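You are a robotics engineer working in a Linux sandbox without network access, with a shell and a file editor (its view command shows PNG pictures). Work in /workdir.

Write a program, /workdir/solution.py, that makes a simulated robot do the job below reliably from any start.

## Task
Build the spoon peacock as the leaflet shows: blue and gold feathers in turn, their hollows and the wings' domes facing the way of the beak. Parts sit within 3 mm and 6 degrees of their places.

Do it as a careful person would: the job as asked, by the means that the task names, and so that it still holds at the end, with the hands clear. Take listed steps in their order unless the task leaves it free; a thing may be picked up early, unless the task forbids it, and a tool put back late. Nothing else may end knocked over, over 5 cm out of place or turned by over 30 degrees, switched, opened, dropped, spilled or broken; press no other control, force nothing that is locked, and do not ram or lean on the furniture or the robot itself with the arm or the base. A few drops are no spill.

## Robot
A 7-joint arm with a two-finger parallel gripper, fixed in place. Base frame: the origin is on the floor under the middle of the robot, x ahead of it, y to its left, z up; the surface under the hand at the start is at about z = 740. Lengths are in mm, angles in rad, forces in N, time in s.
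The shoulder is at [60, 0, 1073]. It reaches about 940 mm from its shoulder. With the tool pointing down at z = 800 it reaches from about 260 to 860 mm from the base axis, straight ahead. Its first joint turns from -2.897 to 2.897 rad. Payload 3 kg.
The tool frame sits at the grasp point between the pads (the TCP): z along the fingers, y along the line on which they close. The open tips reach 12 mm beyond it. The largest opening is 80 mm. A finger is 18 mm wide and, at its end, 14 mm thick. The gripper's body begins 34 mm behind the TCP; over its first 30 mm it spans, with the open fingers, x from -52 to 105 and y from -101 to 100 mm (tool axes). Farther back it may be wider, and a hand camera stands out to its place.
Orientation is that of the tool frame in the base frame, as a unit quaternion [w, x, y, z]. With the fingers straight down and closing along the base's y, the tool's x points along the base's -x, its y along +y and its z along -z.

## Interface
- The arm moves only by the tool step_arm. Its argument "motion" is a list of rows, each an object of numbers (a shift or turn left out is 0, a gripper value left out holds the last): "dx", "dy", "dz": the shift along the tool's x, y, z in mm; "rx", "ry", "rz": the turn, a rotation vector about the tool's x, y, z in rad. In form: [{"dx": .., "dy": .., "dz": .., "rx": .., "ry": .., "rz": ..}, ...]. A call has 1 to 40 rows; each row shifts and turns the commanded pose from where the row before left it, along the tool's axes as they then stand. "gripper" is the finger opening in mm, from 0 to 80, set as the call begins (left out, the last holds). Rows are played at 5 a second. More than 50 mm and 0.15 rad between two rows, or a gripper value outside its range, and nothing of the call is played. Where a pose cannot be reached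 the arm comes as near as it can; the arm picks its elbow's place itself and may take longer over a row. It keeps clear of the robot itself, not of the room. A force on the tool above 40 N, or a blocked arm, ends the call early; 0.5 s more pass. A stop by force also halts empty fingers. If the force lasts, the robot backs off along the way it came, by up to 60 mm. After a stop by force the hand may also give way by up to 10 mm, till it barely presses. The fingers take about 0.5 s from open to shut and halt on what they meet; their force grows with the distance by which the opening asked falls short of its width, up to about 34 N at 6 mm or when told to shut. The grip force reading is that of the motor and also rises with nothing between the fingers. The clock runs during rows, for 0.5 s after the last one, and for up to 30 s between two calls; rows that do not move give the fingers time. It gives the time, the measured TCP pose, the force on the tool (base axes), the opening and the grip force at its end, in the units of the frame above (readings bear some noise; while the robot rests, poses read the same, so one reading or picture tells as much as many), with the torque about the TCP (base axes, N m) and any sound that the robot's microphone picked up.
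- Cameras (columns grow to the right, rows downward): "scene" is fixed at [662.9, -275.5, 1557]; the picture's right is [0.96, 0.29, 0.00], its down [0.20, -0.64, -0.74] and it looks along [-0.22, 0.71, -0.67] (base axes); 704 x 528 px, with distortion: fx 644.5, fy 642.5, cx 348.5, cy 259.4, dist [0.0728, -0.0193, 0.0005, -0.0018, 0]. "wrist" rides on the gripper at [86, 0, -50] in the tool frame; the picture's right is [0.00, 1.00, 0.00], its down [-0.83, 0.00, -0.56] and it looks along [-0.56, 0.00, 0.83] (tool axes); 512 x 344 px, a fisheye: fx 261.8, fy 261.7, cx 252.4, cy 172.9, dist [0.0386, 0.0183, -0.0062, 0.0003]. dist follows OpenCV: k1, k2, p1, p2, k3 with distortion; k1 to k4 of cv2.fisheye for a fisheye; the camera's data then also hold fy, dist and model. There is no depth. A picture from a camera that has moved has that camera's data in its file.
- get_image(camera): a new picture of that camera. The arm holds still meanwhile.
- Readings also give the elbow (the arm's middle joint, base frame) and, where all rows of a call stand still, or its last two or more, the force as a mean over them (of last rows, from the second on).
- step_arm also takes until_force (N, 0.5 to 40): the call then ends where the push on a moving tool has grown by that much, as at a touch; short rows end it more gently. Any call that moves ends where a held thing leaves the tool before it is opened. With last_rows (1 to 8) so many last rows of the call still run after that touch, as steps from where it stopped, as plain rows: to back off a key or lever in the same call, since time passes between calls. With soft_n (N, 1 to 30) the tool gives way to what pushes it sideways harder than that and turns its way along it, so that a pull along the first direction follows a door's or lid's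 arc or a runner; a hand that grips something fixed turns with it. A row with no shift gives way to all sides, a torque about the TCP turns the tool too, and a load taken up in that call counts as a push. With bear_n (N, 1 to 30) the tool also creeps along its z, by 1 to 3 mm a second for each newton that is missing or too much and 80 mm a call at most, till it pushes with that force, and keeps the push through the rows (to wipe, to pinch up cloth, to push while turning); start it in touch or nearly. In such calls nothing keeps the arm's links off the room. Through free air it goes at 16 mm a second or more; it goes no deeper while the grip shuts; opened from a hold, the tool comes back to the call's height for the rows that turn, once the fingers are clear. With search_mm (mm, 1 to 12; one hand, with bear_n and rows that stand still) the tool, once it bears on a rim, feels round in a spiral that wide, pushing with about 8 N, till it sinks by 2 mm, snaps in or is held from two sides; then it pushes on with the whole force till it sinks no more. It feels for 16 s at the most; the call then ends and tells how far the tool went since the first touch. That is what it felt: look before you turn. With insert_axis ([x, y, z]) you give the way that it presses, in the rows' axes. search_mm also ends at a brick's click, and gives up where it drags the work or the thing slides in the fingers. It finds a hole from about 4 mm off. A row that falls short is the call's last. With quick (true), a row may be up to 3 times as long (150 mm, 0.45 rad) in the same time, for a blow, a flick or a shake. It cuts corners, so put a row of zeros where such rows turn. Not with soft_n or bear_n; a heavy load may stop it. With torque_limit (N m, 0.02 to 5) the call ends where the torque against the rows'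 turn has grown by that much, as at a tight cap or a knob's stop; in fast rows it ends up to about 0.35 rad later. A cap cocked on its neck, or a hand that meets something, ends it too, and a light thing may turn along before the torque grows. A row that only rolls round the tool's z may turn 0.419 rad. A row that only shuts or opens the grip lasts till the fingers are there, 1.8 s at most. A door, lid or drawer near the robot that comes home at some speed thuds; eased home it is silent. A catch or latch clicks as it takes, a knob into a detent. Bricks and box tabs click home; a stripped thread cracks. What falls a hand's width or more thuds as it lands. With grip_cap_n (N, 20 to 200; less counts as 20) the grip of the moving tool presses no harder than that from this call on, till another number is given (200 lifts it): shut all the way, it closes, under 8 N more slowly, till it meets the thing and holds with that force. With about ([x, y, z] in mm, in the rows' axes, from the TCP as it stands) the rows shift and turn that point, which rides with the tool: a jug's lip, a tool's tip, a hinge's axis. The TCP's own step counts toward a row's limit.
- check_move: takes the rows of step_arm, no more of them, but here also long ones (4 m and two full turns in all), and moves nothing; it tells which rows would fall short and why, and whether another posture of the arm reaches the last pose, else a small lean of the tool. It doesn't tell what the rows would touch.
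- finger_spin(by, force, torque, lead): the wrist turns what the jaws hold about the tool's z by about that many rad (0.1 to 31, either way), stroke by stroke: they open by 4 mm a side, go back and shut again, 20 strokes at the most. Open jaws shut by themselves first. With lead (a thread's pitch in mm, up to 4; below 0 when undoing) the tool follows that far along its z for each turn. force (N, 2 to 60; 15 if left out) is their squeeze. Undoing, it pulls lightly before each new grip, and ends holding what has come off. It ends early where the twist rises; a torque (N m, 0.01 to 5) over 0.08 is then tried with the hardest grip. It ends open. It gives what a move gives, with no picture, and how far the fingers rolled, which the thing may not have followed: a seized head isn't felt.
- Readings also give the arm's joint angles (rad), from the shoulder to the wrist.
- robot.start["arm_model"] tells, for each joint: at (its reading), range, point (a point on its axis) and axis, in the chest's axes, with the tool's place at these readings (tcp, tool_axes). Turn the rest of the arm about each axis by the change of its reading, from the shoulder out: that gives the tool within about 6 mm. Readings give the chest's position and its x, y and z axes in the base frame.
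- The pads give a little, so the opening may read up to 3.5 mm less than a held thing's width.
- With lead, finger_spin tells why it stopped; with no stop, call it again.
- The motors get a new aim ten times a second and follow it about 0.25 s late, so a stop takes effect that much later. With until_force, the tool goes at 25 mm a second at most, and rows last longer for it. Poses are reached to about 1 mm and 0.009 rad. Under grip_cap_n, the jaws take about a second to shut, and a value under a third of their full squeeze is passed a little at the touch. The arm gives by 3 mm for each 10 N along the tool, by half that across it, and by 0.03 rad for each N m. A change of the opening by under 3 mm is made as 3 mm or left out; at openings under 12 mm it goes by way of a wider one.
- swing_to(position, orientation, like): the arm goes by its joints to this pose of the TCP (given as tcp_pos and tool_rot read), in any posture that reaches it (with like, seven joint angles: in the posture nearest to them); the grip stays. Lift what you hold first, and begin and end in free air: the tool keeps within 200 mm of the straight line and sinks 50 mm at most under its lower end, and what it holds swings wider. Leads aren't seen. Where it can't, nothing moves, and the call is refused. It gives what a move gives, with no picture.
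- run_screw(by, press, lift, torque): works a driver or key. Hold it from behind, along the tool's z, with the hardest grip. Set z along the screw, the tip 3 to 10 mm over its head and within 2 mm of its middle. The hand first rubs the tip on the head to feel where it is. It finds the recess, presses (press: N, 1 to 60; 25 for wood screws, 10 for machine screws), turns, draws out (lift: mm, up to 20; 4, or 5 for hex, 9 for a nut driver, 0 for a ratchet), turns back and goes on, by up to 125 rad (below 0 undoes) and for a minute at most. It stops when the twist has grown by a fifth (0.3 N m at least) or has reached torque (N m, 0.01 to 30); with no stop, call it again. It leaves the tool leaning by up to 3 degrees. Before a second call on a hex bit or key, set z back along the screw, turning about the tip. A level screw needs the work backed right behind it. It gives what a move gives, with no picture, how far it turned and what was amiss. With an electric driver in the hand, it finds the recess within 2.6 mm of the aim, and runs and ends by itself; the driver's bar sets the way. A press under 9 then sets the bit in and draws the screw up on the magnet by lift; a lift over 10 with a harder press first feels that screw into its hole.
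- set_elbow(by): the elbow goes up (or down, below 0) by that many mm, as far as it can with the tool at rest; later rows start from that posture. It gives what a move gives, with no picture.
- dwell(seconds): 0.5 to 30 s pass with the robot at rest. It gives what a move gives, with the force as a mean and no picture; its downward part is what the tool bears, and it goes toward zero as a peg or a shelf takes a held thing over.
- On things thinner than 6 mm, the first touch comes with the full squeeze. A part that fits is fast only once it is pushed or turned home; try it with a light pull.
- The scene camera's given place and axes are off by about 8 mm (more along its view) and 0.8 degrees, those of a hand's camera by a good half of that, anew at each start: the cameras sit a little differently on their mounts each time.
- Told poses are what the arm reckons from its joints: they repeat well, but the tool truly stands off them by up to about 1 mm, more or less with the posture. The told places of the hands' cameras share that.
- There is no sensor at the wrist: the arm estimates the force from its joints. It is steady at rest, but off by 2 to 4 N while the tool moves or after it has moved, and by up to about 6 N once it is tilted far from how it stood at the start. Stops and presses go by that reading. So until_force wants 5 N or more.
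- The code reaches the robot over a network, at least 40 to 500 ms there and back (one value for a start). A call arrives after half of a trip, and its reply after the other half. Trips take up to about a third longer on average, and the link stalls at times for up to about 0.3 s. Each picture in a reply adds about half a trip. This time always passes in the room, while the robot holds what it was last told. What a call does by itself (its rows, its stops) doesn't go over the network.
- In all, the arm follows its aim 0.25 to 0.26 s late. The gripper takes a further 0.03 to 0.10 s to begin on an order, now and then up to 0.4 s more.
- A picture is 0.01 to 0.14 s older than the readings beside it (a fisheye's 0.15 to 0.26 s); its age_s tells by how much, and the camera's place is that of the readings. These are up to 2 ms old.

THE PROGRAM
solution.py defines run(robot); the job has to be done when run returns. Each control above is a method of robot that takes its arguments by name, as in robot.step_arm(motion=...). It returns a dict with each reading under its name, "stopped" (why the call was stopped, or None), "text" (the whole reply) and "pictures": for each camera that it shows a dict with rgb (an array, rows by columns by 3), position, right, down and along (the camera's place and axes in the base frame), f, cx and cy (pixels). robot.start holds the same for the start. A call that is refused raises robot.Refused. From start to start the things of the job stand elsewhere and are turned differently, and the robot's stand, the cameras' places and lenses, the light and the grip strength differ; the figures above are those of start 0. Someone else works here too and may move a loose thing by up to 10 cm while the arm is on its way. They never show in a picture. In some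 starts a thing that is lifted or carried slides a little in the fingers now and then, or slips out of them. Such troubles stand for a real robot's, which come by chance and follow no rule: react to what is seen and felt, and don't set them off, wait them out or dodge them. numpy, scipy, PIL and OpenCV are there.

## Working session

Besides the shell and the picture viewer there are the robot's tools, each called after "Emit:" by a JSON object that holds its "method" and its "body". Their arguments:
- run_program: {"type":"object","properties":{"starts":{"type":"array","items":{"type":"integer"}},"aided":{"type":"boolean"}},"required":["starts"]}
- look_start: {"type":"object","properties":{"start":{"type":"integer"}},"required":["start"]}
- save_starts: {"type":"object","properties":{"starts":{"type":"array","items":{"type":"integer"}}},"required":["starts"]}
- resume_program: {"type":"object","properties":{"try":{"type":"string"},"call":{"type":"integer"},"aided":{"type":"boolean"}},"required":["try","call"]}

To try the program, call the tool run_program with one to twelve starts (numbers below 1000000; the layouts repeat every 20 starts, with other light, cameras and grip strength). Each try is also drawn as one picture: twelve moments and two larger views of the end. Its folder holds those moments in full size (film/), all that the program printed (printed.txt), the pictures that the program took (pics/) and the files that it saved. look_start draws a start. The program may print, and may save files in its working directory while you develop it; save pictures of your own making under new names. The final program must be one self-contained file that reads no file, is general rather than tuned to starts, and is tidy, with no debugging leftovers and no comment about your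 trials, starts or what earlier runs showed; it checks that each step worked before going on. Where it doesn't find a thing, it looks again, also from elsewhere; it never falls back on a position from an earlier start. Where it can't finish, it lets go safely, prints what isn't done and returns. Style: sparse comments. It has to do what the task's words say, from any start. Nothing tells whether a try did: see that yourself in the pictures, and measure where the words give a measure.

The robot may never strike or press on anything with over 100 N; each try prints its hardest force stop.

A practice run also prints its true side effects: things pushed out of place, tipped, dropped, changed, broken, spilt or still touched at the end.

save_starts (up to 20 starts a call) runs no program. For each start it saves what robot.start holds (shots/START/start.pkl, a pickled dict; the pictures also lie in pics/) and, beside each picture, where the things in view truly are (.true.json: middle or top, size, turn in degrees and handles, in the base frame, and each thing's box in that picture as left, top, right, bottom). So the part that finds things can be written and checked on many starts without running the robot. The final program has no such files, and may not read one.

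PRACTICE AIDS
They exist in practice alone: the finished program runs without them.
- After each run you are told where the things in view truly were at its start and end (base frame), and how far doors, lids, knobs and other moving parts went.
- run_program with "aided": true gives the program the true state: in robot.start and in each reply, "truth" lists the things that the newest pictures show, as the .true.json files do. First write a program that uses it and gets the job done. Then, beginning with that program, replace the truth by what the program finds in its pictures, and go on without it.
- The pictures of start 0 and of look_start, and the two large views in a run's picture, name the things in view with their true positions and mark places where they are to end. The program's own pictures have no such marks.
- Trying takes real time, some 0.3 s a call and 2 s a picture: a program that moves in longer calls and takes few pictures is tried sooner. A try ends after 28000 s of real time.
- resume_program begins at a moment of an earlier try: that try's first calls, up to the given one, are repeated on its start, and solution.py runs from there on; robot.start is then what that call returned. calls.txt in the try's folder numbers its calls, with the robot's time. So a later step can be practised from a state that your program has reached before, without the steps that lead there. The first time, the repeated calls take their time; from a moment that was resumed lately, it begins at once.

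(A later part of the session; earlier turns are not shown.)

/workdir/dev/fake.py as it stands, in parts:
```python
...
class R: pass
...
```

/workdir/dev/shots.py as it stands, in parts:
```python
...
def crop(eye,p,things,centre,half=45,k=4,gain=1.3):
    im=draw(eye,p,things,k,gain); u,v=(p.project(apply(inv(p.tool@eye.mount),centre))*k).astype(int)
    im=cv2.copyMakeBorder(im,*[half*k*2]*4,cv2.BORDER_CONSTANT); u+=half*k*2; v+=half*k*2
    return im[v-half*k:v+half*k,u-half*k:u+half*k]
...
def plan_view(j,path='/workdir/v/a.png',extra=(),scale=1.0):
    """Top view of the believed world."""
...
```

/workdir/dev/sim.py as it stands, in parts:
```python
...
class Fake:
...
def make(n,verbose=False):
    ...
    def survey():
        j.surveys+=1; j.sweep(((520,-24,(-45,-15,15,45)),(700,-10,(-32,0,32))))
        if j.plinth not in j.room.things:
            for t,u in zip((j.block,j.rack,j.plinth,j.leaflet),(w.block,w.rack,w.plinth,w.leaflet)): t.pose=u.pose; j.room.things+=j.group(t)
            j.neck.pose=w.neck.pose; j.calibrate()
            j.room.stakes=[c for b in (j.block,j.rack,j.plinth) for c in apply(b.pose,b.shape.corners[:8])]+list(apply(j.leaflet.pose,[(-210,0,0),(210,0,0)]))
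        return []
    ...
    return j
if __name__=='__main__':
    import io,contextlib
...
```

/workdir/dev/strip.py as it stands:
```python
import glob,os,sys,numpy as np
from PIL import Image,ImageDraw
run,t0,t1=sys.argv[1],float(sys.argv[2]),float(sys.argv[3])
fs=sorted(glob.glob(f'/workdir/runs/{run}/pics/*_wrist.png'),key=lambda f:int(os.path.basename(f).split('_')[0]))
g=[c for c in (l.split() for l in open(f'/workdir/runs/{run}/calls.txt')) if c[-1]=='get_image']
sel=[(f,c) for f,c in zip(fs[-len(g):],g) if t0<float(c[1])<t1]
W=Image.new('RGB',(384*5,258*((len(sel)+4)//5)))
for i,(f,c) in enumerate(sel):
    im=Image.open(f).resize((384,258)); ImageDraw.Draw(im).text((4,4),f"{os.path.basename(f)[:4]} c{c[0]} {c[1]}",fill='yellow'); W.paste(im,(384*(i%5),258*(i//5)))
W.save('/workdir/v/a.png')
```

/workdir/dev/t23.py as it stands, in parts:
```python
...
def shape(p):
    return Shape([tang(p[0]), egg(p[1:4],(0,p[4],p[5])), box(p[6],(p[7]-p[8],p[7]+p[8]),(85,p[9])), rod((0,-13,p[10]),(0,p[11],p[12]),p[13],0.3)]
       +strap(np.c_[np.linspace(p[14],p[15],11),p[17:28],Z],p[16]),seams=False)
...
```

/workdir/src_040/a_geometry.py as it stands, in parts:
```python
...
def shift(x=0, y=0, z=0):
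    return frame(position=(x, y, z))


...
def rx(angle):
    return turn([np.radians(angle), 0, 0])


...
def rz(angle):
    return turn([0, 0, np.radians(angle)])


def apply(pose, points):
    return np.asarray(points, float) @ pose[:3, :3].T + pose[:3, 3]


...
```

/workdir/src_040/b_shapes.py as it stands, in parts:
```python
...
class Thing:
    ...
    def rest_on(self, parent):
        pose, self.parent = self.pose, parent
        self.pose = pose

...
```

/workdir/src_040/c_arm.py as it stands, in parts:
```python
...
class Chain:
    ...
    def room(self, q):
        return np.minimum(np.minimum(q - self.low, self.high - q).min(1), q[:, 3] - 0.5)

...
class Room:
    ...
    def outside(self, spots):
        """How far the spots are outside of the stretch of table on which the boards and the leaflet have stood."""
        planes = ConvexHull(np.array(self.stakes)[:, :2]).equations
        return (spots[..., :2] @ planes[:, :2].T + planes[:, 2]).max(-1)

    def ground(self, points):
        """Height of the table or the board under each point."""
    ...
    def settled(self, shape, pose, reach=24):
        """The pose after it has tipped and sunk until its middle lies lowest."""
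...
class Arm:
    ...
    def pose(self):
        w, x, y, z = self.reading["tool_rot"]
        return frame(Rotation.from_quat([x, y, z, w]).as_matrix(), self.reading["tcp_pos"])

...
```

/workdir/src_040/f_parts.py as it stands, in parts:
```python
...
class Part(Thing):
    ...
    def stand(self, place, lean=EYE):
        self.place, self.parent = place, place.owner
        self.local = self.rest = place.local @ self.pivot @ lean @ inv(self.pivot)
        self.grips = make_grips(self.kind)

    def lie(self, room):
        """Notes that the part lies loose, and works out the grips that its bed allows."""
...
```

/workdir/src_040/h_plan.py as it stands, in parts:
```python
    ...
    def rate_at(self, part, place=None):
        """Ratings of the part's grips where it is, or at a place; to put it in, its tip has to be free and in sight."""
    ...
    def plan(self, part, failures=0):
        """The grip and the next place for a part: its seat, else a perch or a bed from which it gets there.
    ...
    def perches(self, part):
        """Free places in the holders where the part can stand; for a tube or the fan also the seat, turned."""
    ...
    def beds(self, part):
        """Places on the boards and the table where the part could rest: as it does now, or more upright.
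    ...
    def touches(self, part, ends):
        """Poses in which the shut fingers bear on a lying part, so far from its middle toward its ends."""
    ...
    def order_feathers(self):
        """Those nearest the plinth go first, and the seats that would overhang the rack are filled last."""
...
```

View /workdir/v/a.png

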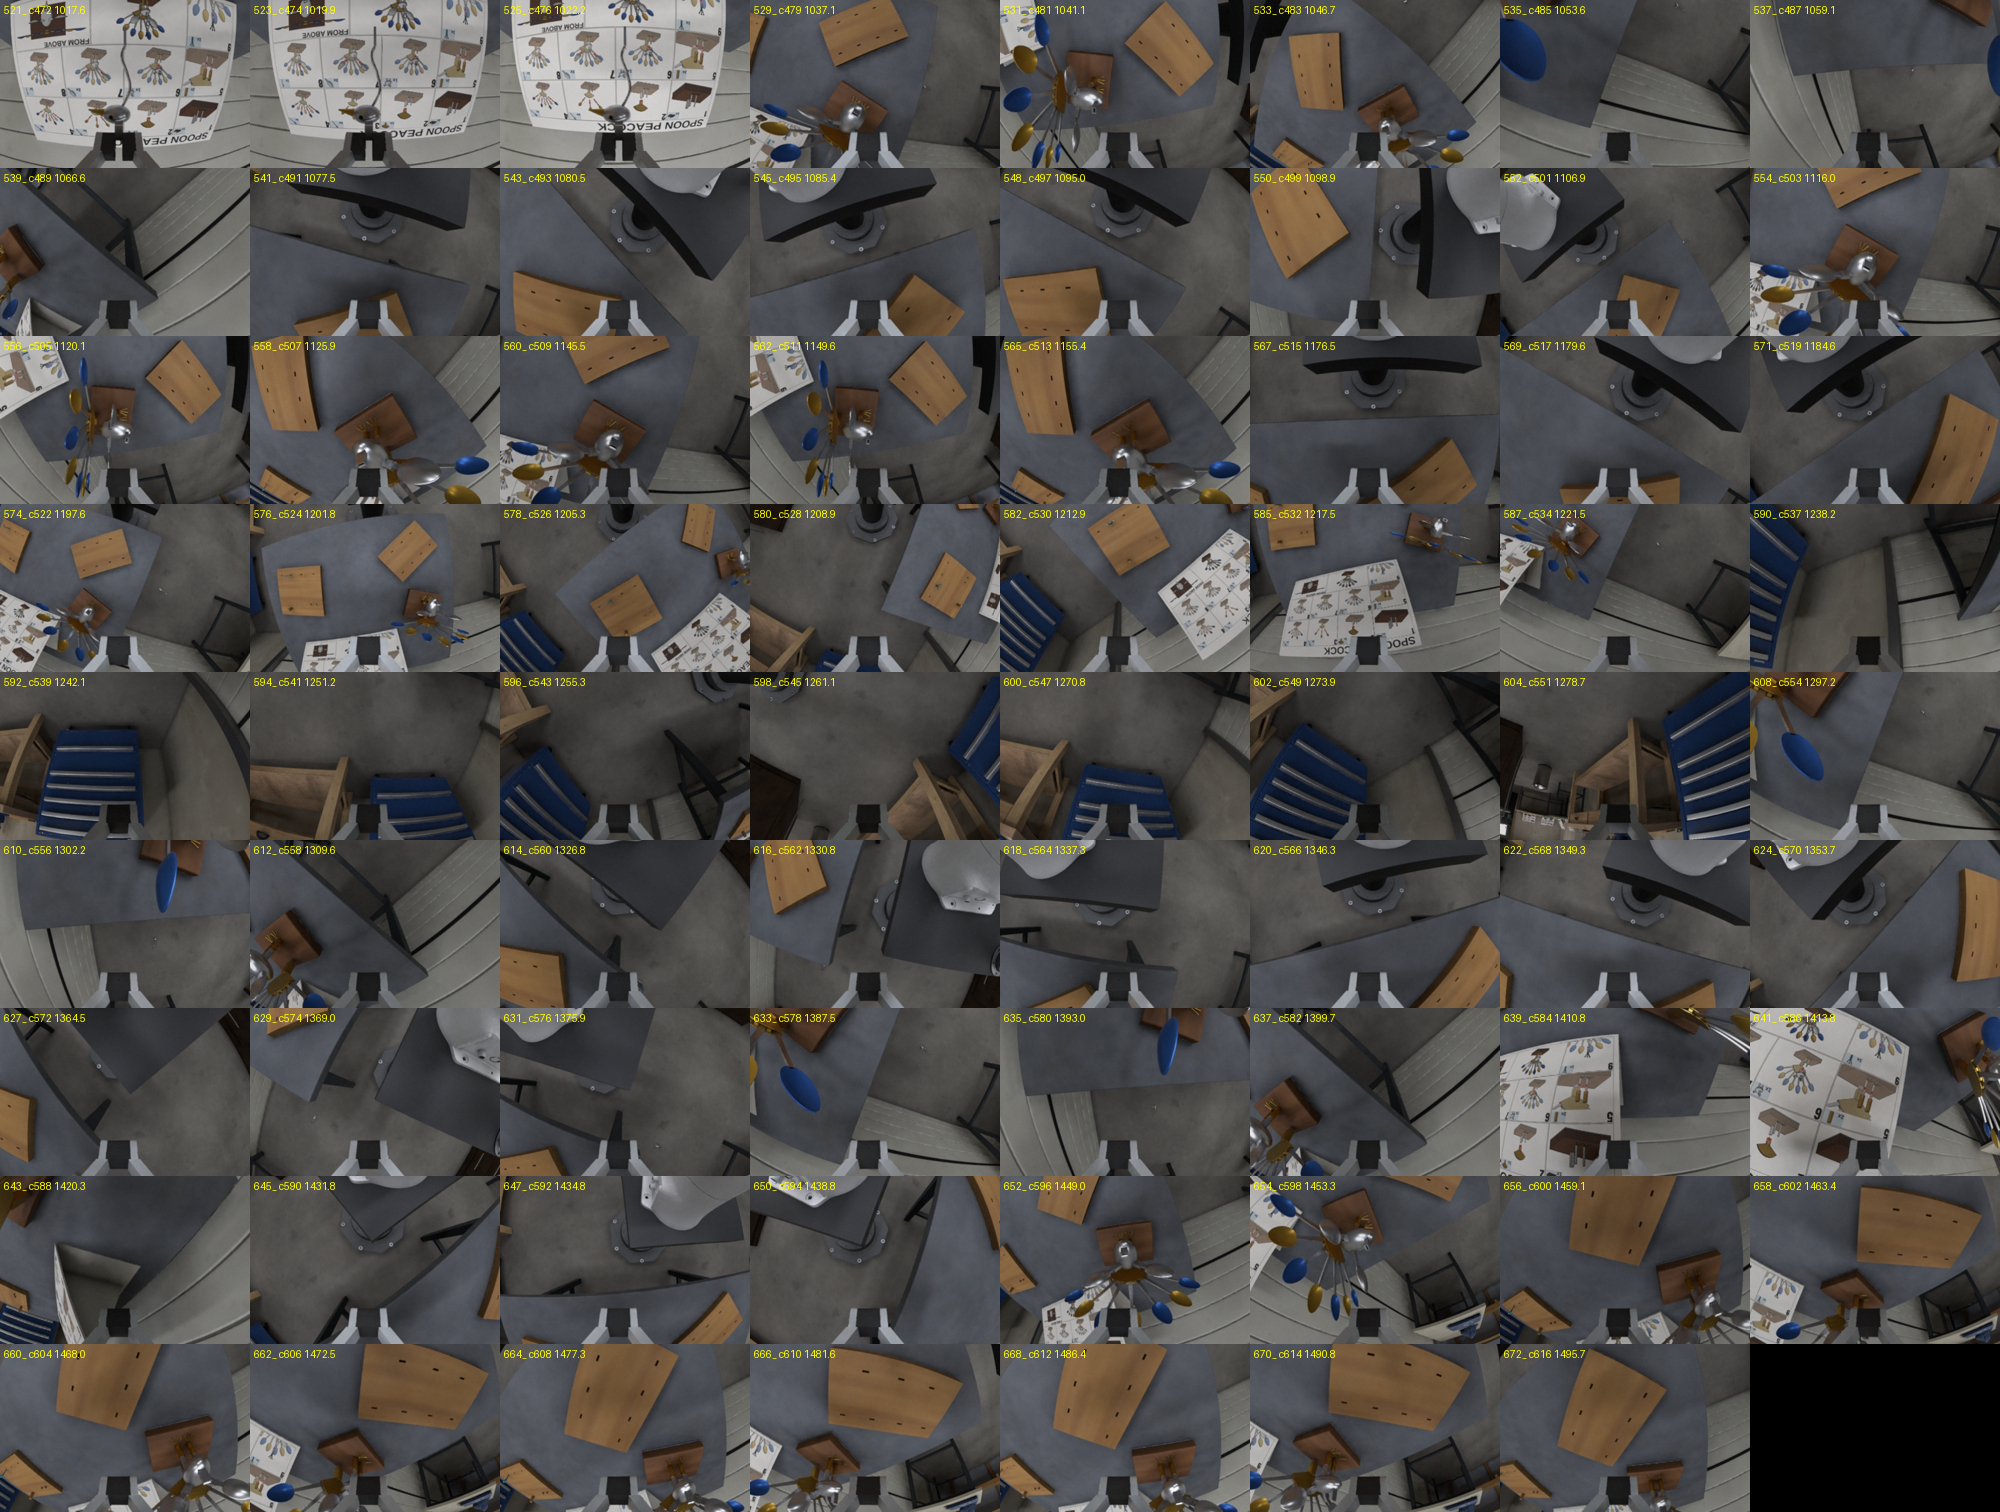

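```bash
cd /workdir; sed -n 200,290p src/c_arm.py; sed -n 320,345p src/c_arm.py; cd dev; cat > t72.py <<'E'
from sim import *
from shots import plan_view
import io,contextlib
def state(spot=(406,630),yaw=-149):
    j=make(19); j.survey(); j.plinth.pose=shift(464,402,740)@rz(-57); j.neck.lie(j.room); j.room.things.append(j.neck); j.stale=False; j.eye.doubt=0; j.site=j.plinth.pose
    j.parts[0].stand(j.parts[0].seat); j.order_feathers()
    part=min(j.parts[1:4],key=lambda p:np.linalg.norm(p.pose[:2,3]-(291,471)))
    part.rest_on(None); j.room.things.remove(part)
    part.pose=j.room.settled(part.shape,shift(*spot,750)@rz(yaw)@rx(90)@shift(0,0,-65),20); part.lie(j.room); j.room.things.append(part)
    return j,part
if __name__=='__main__':
    j,part=state()
    print(part.pose, apply(part.pose,(0,0,109)), j.parts.index(part), part.seat.local)
    here=j.rate_at(part); print('here',here)
    print('direct',j.rate_at(part,part.seat))
    print('perches',np.max([j.rate_at(part,p) for p in j.perches(part)],0))
    part.snags=3
    B=j.beds(part); R=np.array([j.rate_at(part,b) for b in B]); print(len(B),'beds',R.max(0))
    for k,g in enumerate(part.grips): print(k,round(g.width,1),g.pose[:3,3].round(0),g.pose[2,2].round(2),round(g.cost,1))
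    print(j.plan(part,0))
    plan_view(j,'/workdir/v/b.png',extra=[apply(part.pose,part.shape.skin)])
E
python t72.py
```

```text
        """The poses of the way, closely spaced."""
        for attempt, self.care in enumerate((1, 1, 0.6, 0.6, 0.6, 0.3, 0.3, 0.3, 0.3, 0.3)):
            ways, tips = [[end] for end in self.ends], self.postures.copy()
            for count in range(12):
                heights = [way[-1][2, 3] for way in ways]
                n = int(np.abs(tips[1] - tips[0]).max() / 0.03) + 2
                across = self.chain.forward(np.linspace(*tips, n))[0]
                across[:, 2, 3] = np.maximum(across[:, 2, 3], np.linspace(*heights, n))
                out, back = ([pose for a, b in zip(way, way[1:]) for pose in line(a, b, 10, 3)]
                             for way in (ways[0], ways[1][::-1]))
                poses = np.array([*across[1:-1], ways[1][-1], *back])
                if self.clear(poses, self.chain.follow(tips[0], poses)):
                    return out + list(poses)
                for side in (0, 1):
                    if heights[side] < min(heights) + 20 + 15 * count:
                        tips[side] = self.leave(ways[side], tips[side], count >= attempt % 4)
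        raise NoWay("no clear way was found")


class Arm:
    """Moves the tool, and keeps track of the commanded pose."""

    def __init__(self, robot, room):
        self.robot, self.room, self.chain = robot, room, Chain(robot.start)
        self.reading = robot.start
        self.aim = self.pose
        self.held, self.width = None, 0.0

    @property
    def pose(self):
        w, x, y, z = self.reading["tool_rot"]
        return frame(Rotation.from_quat([x, y, z, w]).as_matrix(), self.reading["tcp_pos"])

    @property
    def opening(self):
        return self.reading["opening"]

    @property
    def force(self):
        return np.array(self.reading["force"])

    def play(self, poses, **options):
        """Goes through the poses, a row each. Returns whether the last one was reached."""
        for first in range(0, len(poses), 40):
            rows = []
            for pose in poses[first:first + 40]:
                step = inv(self.aim) @ pose
                row = np.r_[step[:3, 3].round(1), rotvec(step).round(3)]
                rows.append(dict(zip(("dx", "dy", "dz", "rx", "ry", "rz"), row.tolist())))
                self.aim = self.aim @ shift(*row[:3]) @ turn(row[3:])
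            self.reading = self.robot.step_arm(motion=rows, **options)
            short = self.reading["stopped"] or "out of reach" in self.reading["text"]
            if short:
                self.aim = self.pose
            if self.held is not None and self.opening < max(SHUT, self.width - 4):
                thing, self.width = self.held, self.opening
                if self.opening >= SHUT:
                    raise Slipped(thing, "has turned in the fingers")
                self.held = None
                thing.rest_on(None)
                raise Slipped(thing, "slipped out of the fingers")
            if short:
                return False
        return True

    def go(self, *goals, step=30, angle=6, **options):
        """Straight lines, with a rest at each goal."""
        poses, last = [], self.aim
        for goal in goals:
            poses += line(last, goal, step, angle) + [goal]
            last = goal
        return self.play(poses, **options)

    def grip(self, opening):
        self.play([self.aim] * 3, gripper=float(opening))
        return self.opening

    def seize(self, thing, width):
        if self.grip(0) < SHUT or abs(self.opening - width + 0.5) > (3.0 if width < 10 else 3.5):
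            return False
        self.held, self.width = thing, self.opening
        thing.rest_on(self)
        return True

    def release(self, opening, parent):
        if self.held is not None:
            self.held.rest_on(parent)
        self.held = None
        self.grip(opening)

    def creep(self, goals, point=(0, 0, 0), tolerance=0.45):

    def travel(self, goal):
        """Takes a clear way to the goal, in long rows and with a rest at each corner."""
        step, angle = (45, 8) if self.held is None else (32, 6)
        for _ in range(3):
            way, poses = [self.aim] + Router(self, goal).find(), [self.aim]
            moves = unit(np.diff(np.array(way) * (100, 100, 100, 1), axis=0).reshape(-1, 16))
            for pose, after, bend in zip(way[1:], way[2:], (moves[1:] * moves[:-1]).sum(1) < 0.85):
                if bend or len(line(poses[-1], after, step, angle)) > 1:
                    poses += line(poses[-1], pose, step, angle) + [pose] * int(bend)
            if self.play(poses[1:] + line(poses[-1], goal, step, angle) + [goal]):
                self.lift_elbow()
                self.aim = self.aim @ twist(untwist(inv(self.aim) @ self.pose) * np.repeat([0.5, 0.3], 3))
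                return
            if self.reading["stopped"]:
                raise Moved("the arm was stopped on its way")
        raise NoWay("the arm does not get to its goal")

    def reach(self, goals):
        """Travels to the first of the goals to which there is a way. Returns which that is."""
        for index, goal in enumerate(goals):
            with suppress(NoWay):
                self.travel(goal)
                return index
        raise NoWay("no clear way was found")
[[ -0.86  -0.    -0.52 439.48]
 [ -0.52   0.     0.86 574.28]
 [ -0.     1.    -0.   741.18]
 [  0.     0.     0.     1.  ]] [383.34 667.71 740.97] 1 [[ 1.  0.  0.  0.]
 [ 0.  1.  0.  0.]
 [ 0.  0.  1. 34.]
 [ 0.  0.  0.  1.]]
here [0. 0. 0. 0. 0. 0. 0. 0. 0. 0. 0. 0. 0. 0. 0. 0.]
direct [1.   0.84 0.84 0.73 0.66 0.84 0.21 0.73 0.   0.   0.   0.   0.   0.   0.   0.  ]
perches [1.   0.84 0.84 0.73 1.   0.84 0.84 0.73 0.   0.   1.   0.63 0.   0.   0.   0.  ]
41 beds [0.   0.   0.   0.   0.   0.   0.   0.   0.57 0.75 0.   0.   0.75 0.   0.   0.  ]
0 6.7 [  0.   3. 116.] -1.0 0.0
1 6.7 [  0.   3. 116.] -0.97 0.4
2 6.7 [  0.   3. 116.] -0.97 0.4
3 6.7 [  0.   3. 116.] -0.87 0.8
4 6.7 [  0.   3. 116.] -1.0 0.0
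5 6.7 [  0.   3. 116.] -0.97 0.4
6 6.7 [  0.   3. 116.] -0.97 0.4
7 6.7 [  0.   3. 116.] -0.87 0.8
8 5.9 [-0. 12. 74.] 0.0 0.0
9 5.7 [-0. 15. 70.] -0.42 0.0
10 5.6 [-0. 15. 74.] -0.61 0.0
11 5.6 [ 0. 15. 76.] -0.72 0.0
12 5.9 [ 0. 12. 74.] 0.0 0.0
13 5.5 [ 0. 15. 78.] 0.42 0.0
14 5.5 [ 0. 15. 74.] 0.62 0.0
15 5.5 [ 0. 15. 72.] 0.72 0.0
None
```

```bash
cd /workdir/dev; grep -n '"leaflet"' -A2 ../src/b_shapes.py; cat > t73.py <<'E'
from t72 import *
j,part=state(); start=part.pose; mid=apply(start,part.shape.middle); t0=time.time()
cloud=j.room.cloud([part]); tree=cKDTree(cloud); touches=j.touches(part,(0,))
xs=np.arange(120,-141,-20); ys=np.arange(160,-241,-20)
print('    ',*[f'{y:4d}' for y in ys])
for dx in xs:
    row=[]
    for dy in ys:
        part.pose=shift(dx,dy)@start
        if tree.query(apply(part.pose,part.shape.skin))[0].min()<4 or j.room.ground(apply(part.pose,part.shape.skin)).max()>740: row.append('   #'); continue
        part.lie(j.room); e=j.rate_at(part).max(); o=j.room.outside(mid+(dx,dy,0))
        row.append((f'{int(e*99):3d}' if e else '  .')+('o' if o>50 else ':' if o>0 else ' '))
    print(f'{dx:4d}',*row)
print(time.time()-t0)
E
python t73.py; python - <<'E'
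from PIL import Image
import glob
d='/workdir/runs/040_start519/pics/'
def f(n): return glob.glob(d+f'{n}_wrist.png')[0]
W=Image.new('RGB',(2000,1000))
for i,n in enumerate([162,169,171,185,193,195,209,214]):
    W.paste(Image.open(f(n)).crop((203,0,303,100)).resize((500,500),Image.BICUBIC),(500*(i%4),500*(i//4)))
W.save('/workdir/v/b.png')
E
```

```text
121:        "leaflet": Shape([apply(rx(60), box(210, (0, 297), (-1, 0))), box(210, (0, 150), (0, 1))], 12, 14),
122-        "block": Shape([box(105, 100, (0, 20)), box((40, 50), (65, 75), (20, 50))] + pegs, 5, 9),
123-        "rack": Shape([box(100, 65, (0, 20))], 5, 9),
      160  140  120  100   80   60   40   20    0  -20  -40  -60  -80 -100 -120 -140 -160 -180 -200 -220 -240
 120    #    #    #    #    #    #    #    #    #    #    #    #    #    #   .    .    .    .     #    #    #
 100    #    #    #    #    #    #    #    #    #    #    #    #    #   .    .    .    .     #    #    #    #
  80    #    #    #    #    #    #    #    #    #    #    #    #   .    .    .    .     #    #    #    #    #
  60   .o    #    #    #    #    #    #    #    #    #    #   .    .    .     #    #    #    #    #    #    #
  40   .o   .o    #    #    #    #    #    #    #    #   .    .    .     #    #    #    #    #    #    #    #
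  20   .o   .o   .o    #    #    #    #   .:   .    .    .    .    .     #    #    #    #    #    #    #    #
   0   .o   .o   .o   .o    #    #   .:   .:   .    .    .    .    .    .     #    #    #    #    #    #    #
 -20   .o   .o   .o   .o  37o  13o   .:  29:   .    .    .    .    .     #    #    #    #    #    #    #    #
 -40   .o  16o  36o  10o  48o  55o  55:   .:   .    .    .    .     #    #    #    #    #    #    #    #    #
 -60  34o  50o  37o  43o  55o   .o   .:   .:   .    .    .     #    #    #    #    #    #    #    #    #    #
 -80  45o  55o  37o  43o  55o   .o  26:   .:   .:   .     #    #    #    #    #    #    #    #    #    #    #
-100  20o  30o  17o  51o  55o  55o  35:   .:   .:    #    #    #    #    #    #    #    #    #    #    #    #
-120  22o  31o  31o  55o  55o  55o  42:   .:    #    #    #    #    #    #    #    #    #    #    #    #  55:
-140  23o  31o  40o  55o  55o  55o  48:    #    #    #    #    #    #    #    #    #    #    #    #  55:  55:
2.4631495475769043
```

View /workdir/v/b.png

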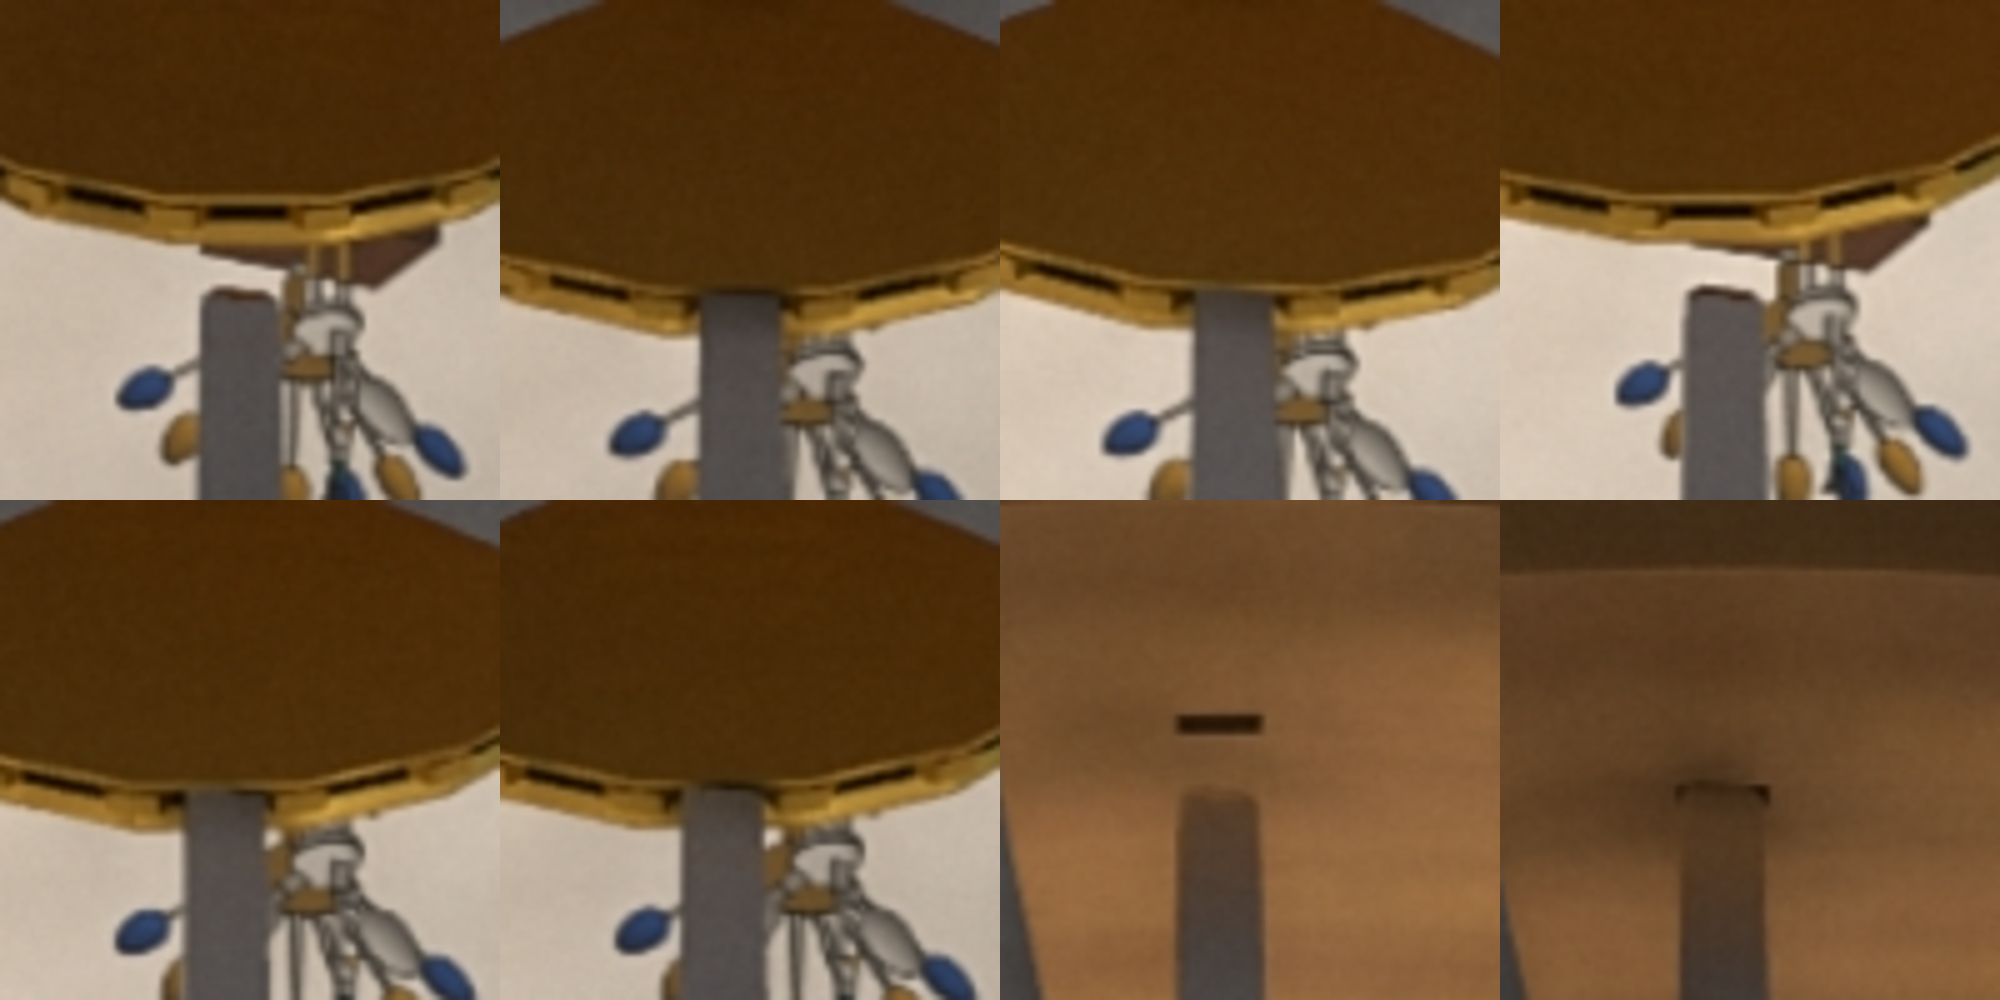

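```bash
cd /workdir; python dev/strip.py 040_start509 900 1030
```

```text
(no output)
```

View /workdir/v/a.png

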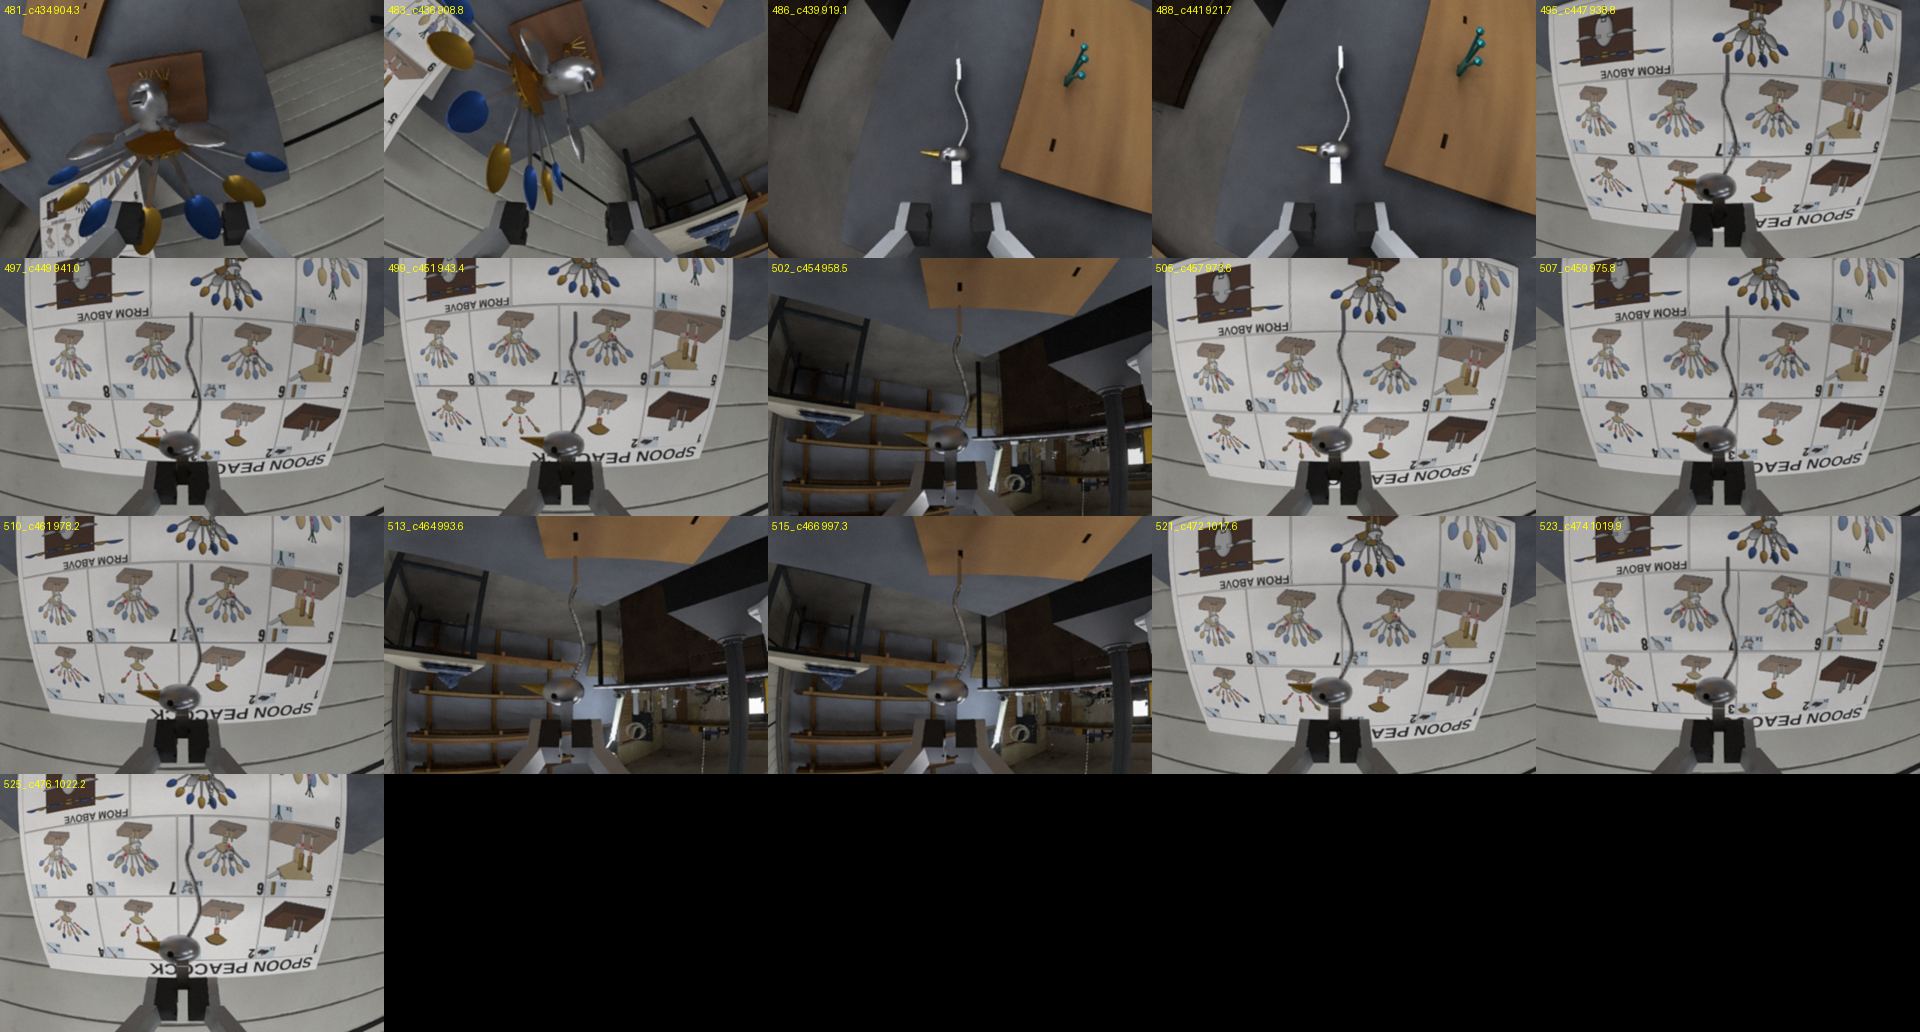

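```bash
cd /workdir/dev; sed -n 1,58p ../src/d_eye.py; cat ../runs/040_start519/pics/154_wrist.json; ls ../runs/040_start519/pics | head -30; ls ../shots | tr '\n' ' '; sed -n 100,167p ../src/b_shapes.py
```

```text
# ---------------------------------------------------------------- eye

DIRECTIONS = 8


def edge_kernels():
    v, u = np.mgrid[-4:5, -4:5]
    for angle in np.arange(DIRECTIONS) * np.pi / DIRECTIONS:
        across, along = u * np.cos(angle) + v * np.sin(angle), v * np.cos(angle) - u * np.sin(angle)
        kernel = across * np.exp(-across ** 2 / 1.3 - along ** 2 / 6)
        yield (kernel / (kernel * across).sum()).astype(np.float32)


def sample(image, pixels, method=cv2.INTER_LINEAR):
    grid = pixels.reshape(len(pixels), -1, 2).astype(np.float32)
    return cv2.remap(image, grid, None, method).reshape(pixels.shape[:-1] + image.shape[2:])


class Picture:
    """A picture of the wrist camera, with the tool's pose and opening at the time."""

    def __init__(self, data, tool, opening):
        self.lens, self.tool, self.opening = data, tool, opening
        self.rgb = data["rgb"].astype(np.float32)
        self.size = np.array(self.rgb.shape[1::-1])
        smooth = cv2.GaussianBlur(self.rgb, (0, 0), 0.6)
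        self.gradient = cv2.Sobel(smooth, -1, 1, 0) / 8, cv2.Sobel(smooth, -1, 0, 1) / 8
        power = np.array([cv2.transform(cv2.filter2D(self.rgb, -1, k) ** 2, np.ones((1, 3))) for k in edge_kernels()])
        self.noise = np.sqrt(np.quantile(power[:, ::4, ::4], 0.35))
        crosswise = np.roll(power, DIRECTIONS // 2, 0)
        peak = np.array([cv2.dilate(layer, np.ones((3, 3))) for layer in power])
        self.edgeness = power / (peak + crosswise + (3 * self.noise + 1) ** 2)

    def project(self, points):
        """Pixels of points in the camera's frame."""
        lens, radius = self.lens, np.hypot(points[..., 0], points[..., 1]) + 1e-9
        theta = np.minimum(np.arctan2(radius, points[..., 2]), 1.5)
        scale = theta * np.polyval(np.r_[lens["dist"][::-1], 1], theta ** 2) / radius
        return points[..., :2] * scale[..., None] * (lens["f"], lens["fy"]) + (lens["cx"], lens["cy"])

    def inside(self, pixels):
        return ((pixels > 5) & (pixels < self.size - 6)).all(-1)

    def snap(self, pixels, normals, reach):
        """Offset along each normal to the nearest strong edge, and how far to trust it."""
        offsets = np.arange(-reach - 0.5, reach + 0.6, 0.5)
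        tangents = normals[:, ::-1] * (1, -1)
        grid = (pixels[:, None, None] + offsets[:, None, None] * normals[:, None, None]
                + np.array([-1.2, 0, 1.2])[:, None] * tangents[:, None, None])
        slope = sum(sample(g, grid, cv2.INTER_CUBIC).mean(2) * n[:, None, None] for g, n in zip(self.gradient, normals.T))
        slope = np.linalg.norm(slope, axis=2)
        a, b, c = slope[:, :-2], slope[:, 1:-1], slope[:, 2:]
        merit = ((b >= a) & (b > c)) * np.sqrt(b) * np.exp(-(offsets[1:-1] / reach) ** 2)
        best = np.arange(len(pixels)), merit.argmax(1)
        a, b, c = a[best], b[best], c[best]
        offset = offsets[1:-1][best[1]] + np.clip(0.25 * (a - c) / np.minimum(a - 2 * b + c, -1e-6), -0.5, 0.5)
{"position": [488.4, 417.0, 931.0], "right": [-0.7158, 0.6984, 0.003], "down": [0.1269, 0.1258, 0.9839], "along": [0.6867, 0.7046, -0.1787], "f": 261.8, "cx": 252.4, "cy": 172.9, "fy": 261.7, "dist": [0.0386, 0.0183, -0.0062, 0.0003], "model": "fisheye", "age_s": 0.248}000_scene.json
000_scene.png
000_wrist.json
000_wrist.png
003_wrist.json
003_wrist.png
006_wrist.json
006_wrist.png
008_wrist.json
008_wrist.png
011_wrist.json
011_wrist.png
013_wrist.json
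013_wrist.png
016_wrist.json
016_wrist.png
018_wrist.json
018_wrist.png
021_wrist.json
021_wrist.png
023_wrist.json
023_wrist.png
026_wrist.json
026_wrist.png
028_wrist.json
028_wrist.png
031_wrist.json
031_wrist.png
033_wrist.json
033_wrist.png
0 1 10 11 12 13 14 15 16 17 18 19 2 3 4 409 5 6 7 8 9         """Indices of the edge points that show from eye."""
        sight = unit(eye - self.points)
        a, b = (self.left * sight).sum(1), (self.right * sight).sum(1)
        shown = np.flatnonzero(((a > 0) != (b > 0)) | (self.crease & (a > 0.1) & (b > 0.1)))
        return shown[~self.hides(self.points[shown], eye, self.owner[shown])]


def make_shapes():
    def tang(length):
        return np.vstack([box(2.6, 0.5, (0, 0.1)), box(4, 1, (2, length))])

    def socket(pose, length):
        return apply(pose, box(6.3, 3.45, (-length, 0)))

    fan_rim = [(54.6 * np.sin(a), y, 54.6 * np.cos(a))
               for a in np.radians(np.arange(-63, 64, 18)) for y in (-3.85, 3.85)]
    spine = np.c_[np.linspace(3.5, 3, 11), (0.2, -1.7, -2.6, -2.4, -0.3, 2.3, 3.9, 4.4, 4.2, 2.1, -2.3),
                  (20, 25, 29, 33, 39, 46, 52, 57, 62, 68, 76)]
    pins = [lathe([(3, 28), (3, 79), (2, 80)]) + (x, -16, 0) for x in (-12, 12)]
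    pegs = [lathe([(3, 20), (3, 30)], 8) + (x, 50, 0) for x in (-77, -53)]
    return {
        "leaflet": Shape([apply(rx(60), box(210, (0, 297), (-1, 0))), box(210, (0, 150), (0, 1))], 12, 14),
        "block": Shape([box(105, 100, (0, 20)), box((40, 50), (65, 75), (20, 50))] + pegs, 5, 9),
        "rack": Shape([box(100, 65, (0, 20))], 5, 9),
        "plinth": Shape([box(69.55, 54.55, (0, 27.6)), box(5, (33, 43), (28, 68))] + pins, 2.5, 6),
        "fan": Shape([np.array(fan_rim + [(0, -3.85, -4.8), (0, 3.85, -4.8)]), box(7.3, 7.3, (-28, 2.4))]),
        "feather": Shape([np.vstack([tang(20), box(2.35, 1, (90, 91))]), bowl(14, 23.8, 112, 6.1)]),
        "tang": Shape([tang(18)], 0.5),
        "tube": Shape([lathe([(5.85, 0), (5.85, 34)])]),
        "body": Shape([egg((23, 34.8, 18), (0, 0, 36.2), 28), socket(shift(0, -21.9, 70), 24)]
                      + [socket(shift(28.3 * s, 12.1, 62.5) @ ry(45 * s), 24) for s in (-1, 1)]
                      + [lathe([(5.5, 0), (5.5, 25)]) + (x, 0, 0) for x in (-12, 12)]),
        "wing": Shape([tang(25), bowl(18.1, 29, 53, -8.1)]),
        "neck": Shape([tang(21), egg((8.3, 10.6, 7.4), (0, -5.5, 81.4)), socket(shift(0, -4, 102), 17),
                       rod((0, -13, 80.4), (0, -29.4, 79.1), 3.2, 0.3)] + strap(spine, 1.9), seams=False),
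        "crest": Shape([tang(28)] + [s for x, z in ((-11, 46), (0, 48), (11, 46))
                                     for s in (egg(2.5, (x, 0, z), 10), rod((x / 5, 0, 27), (x, 0, z), 1.1))], 1.0, 3),
    }


def lowest(shape, pose):
    return apply(pose, shape.corners)[:, 2].min()


class Thing:
    """A shape whose pose is kept relative to what carries it."""

    def __init__(self, name, shape, parent=None, local=EYE):
        self.name, self.shape, self.parent, self.local = name, shape, parent, local

    @property
    def pose(self):
        return self.local if self.parent is None else self.parent.pose @ self.local

    @pose.setter
    def pose(self, pose):
        self.local = pose if self.parent is None else inv(self.parent.pose) @ pose

    def rest_on(self, parent):
        pose, self.parent = self.pose, parent
        self.pose = pose

    def stack(self):
        """This thing and those that bear it, from the lowest up."""
        return (self.parent.stack() if isinstance(self.parent, Thing) else []) + [self]

    def rides(self, other):
        return any(other in (thing, thing.parent) for thing in self.stack())
```

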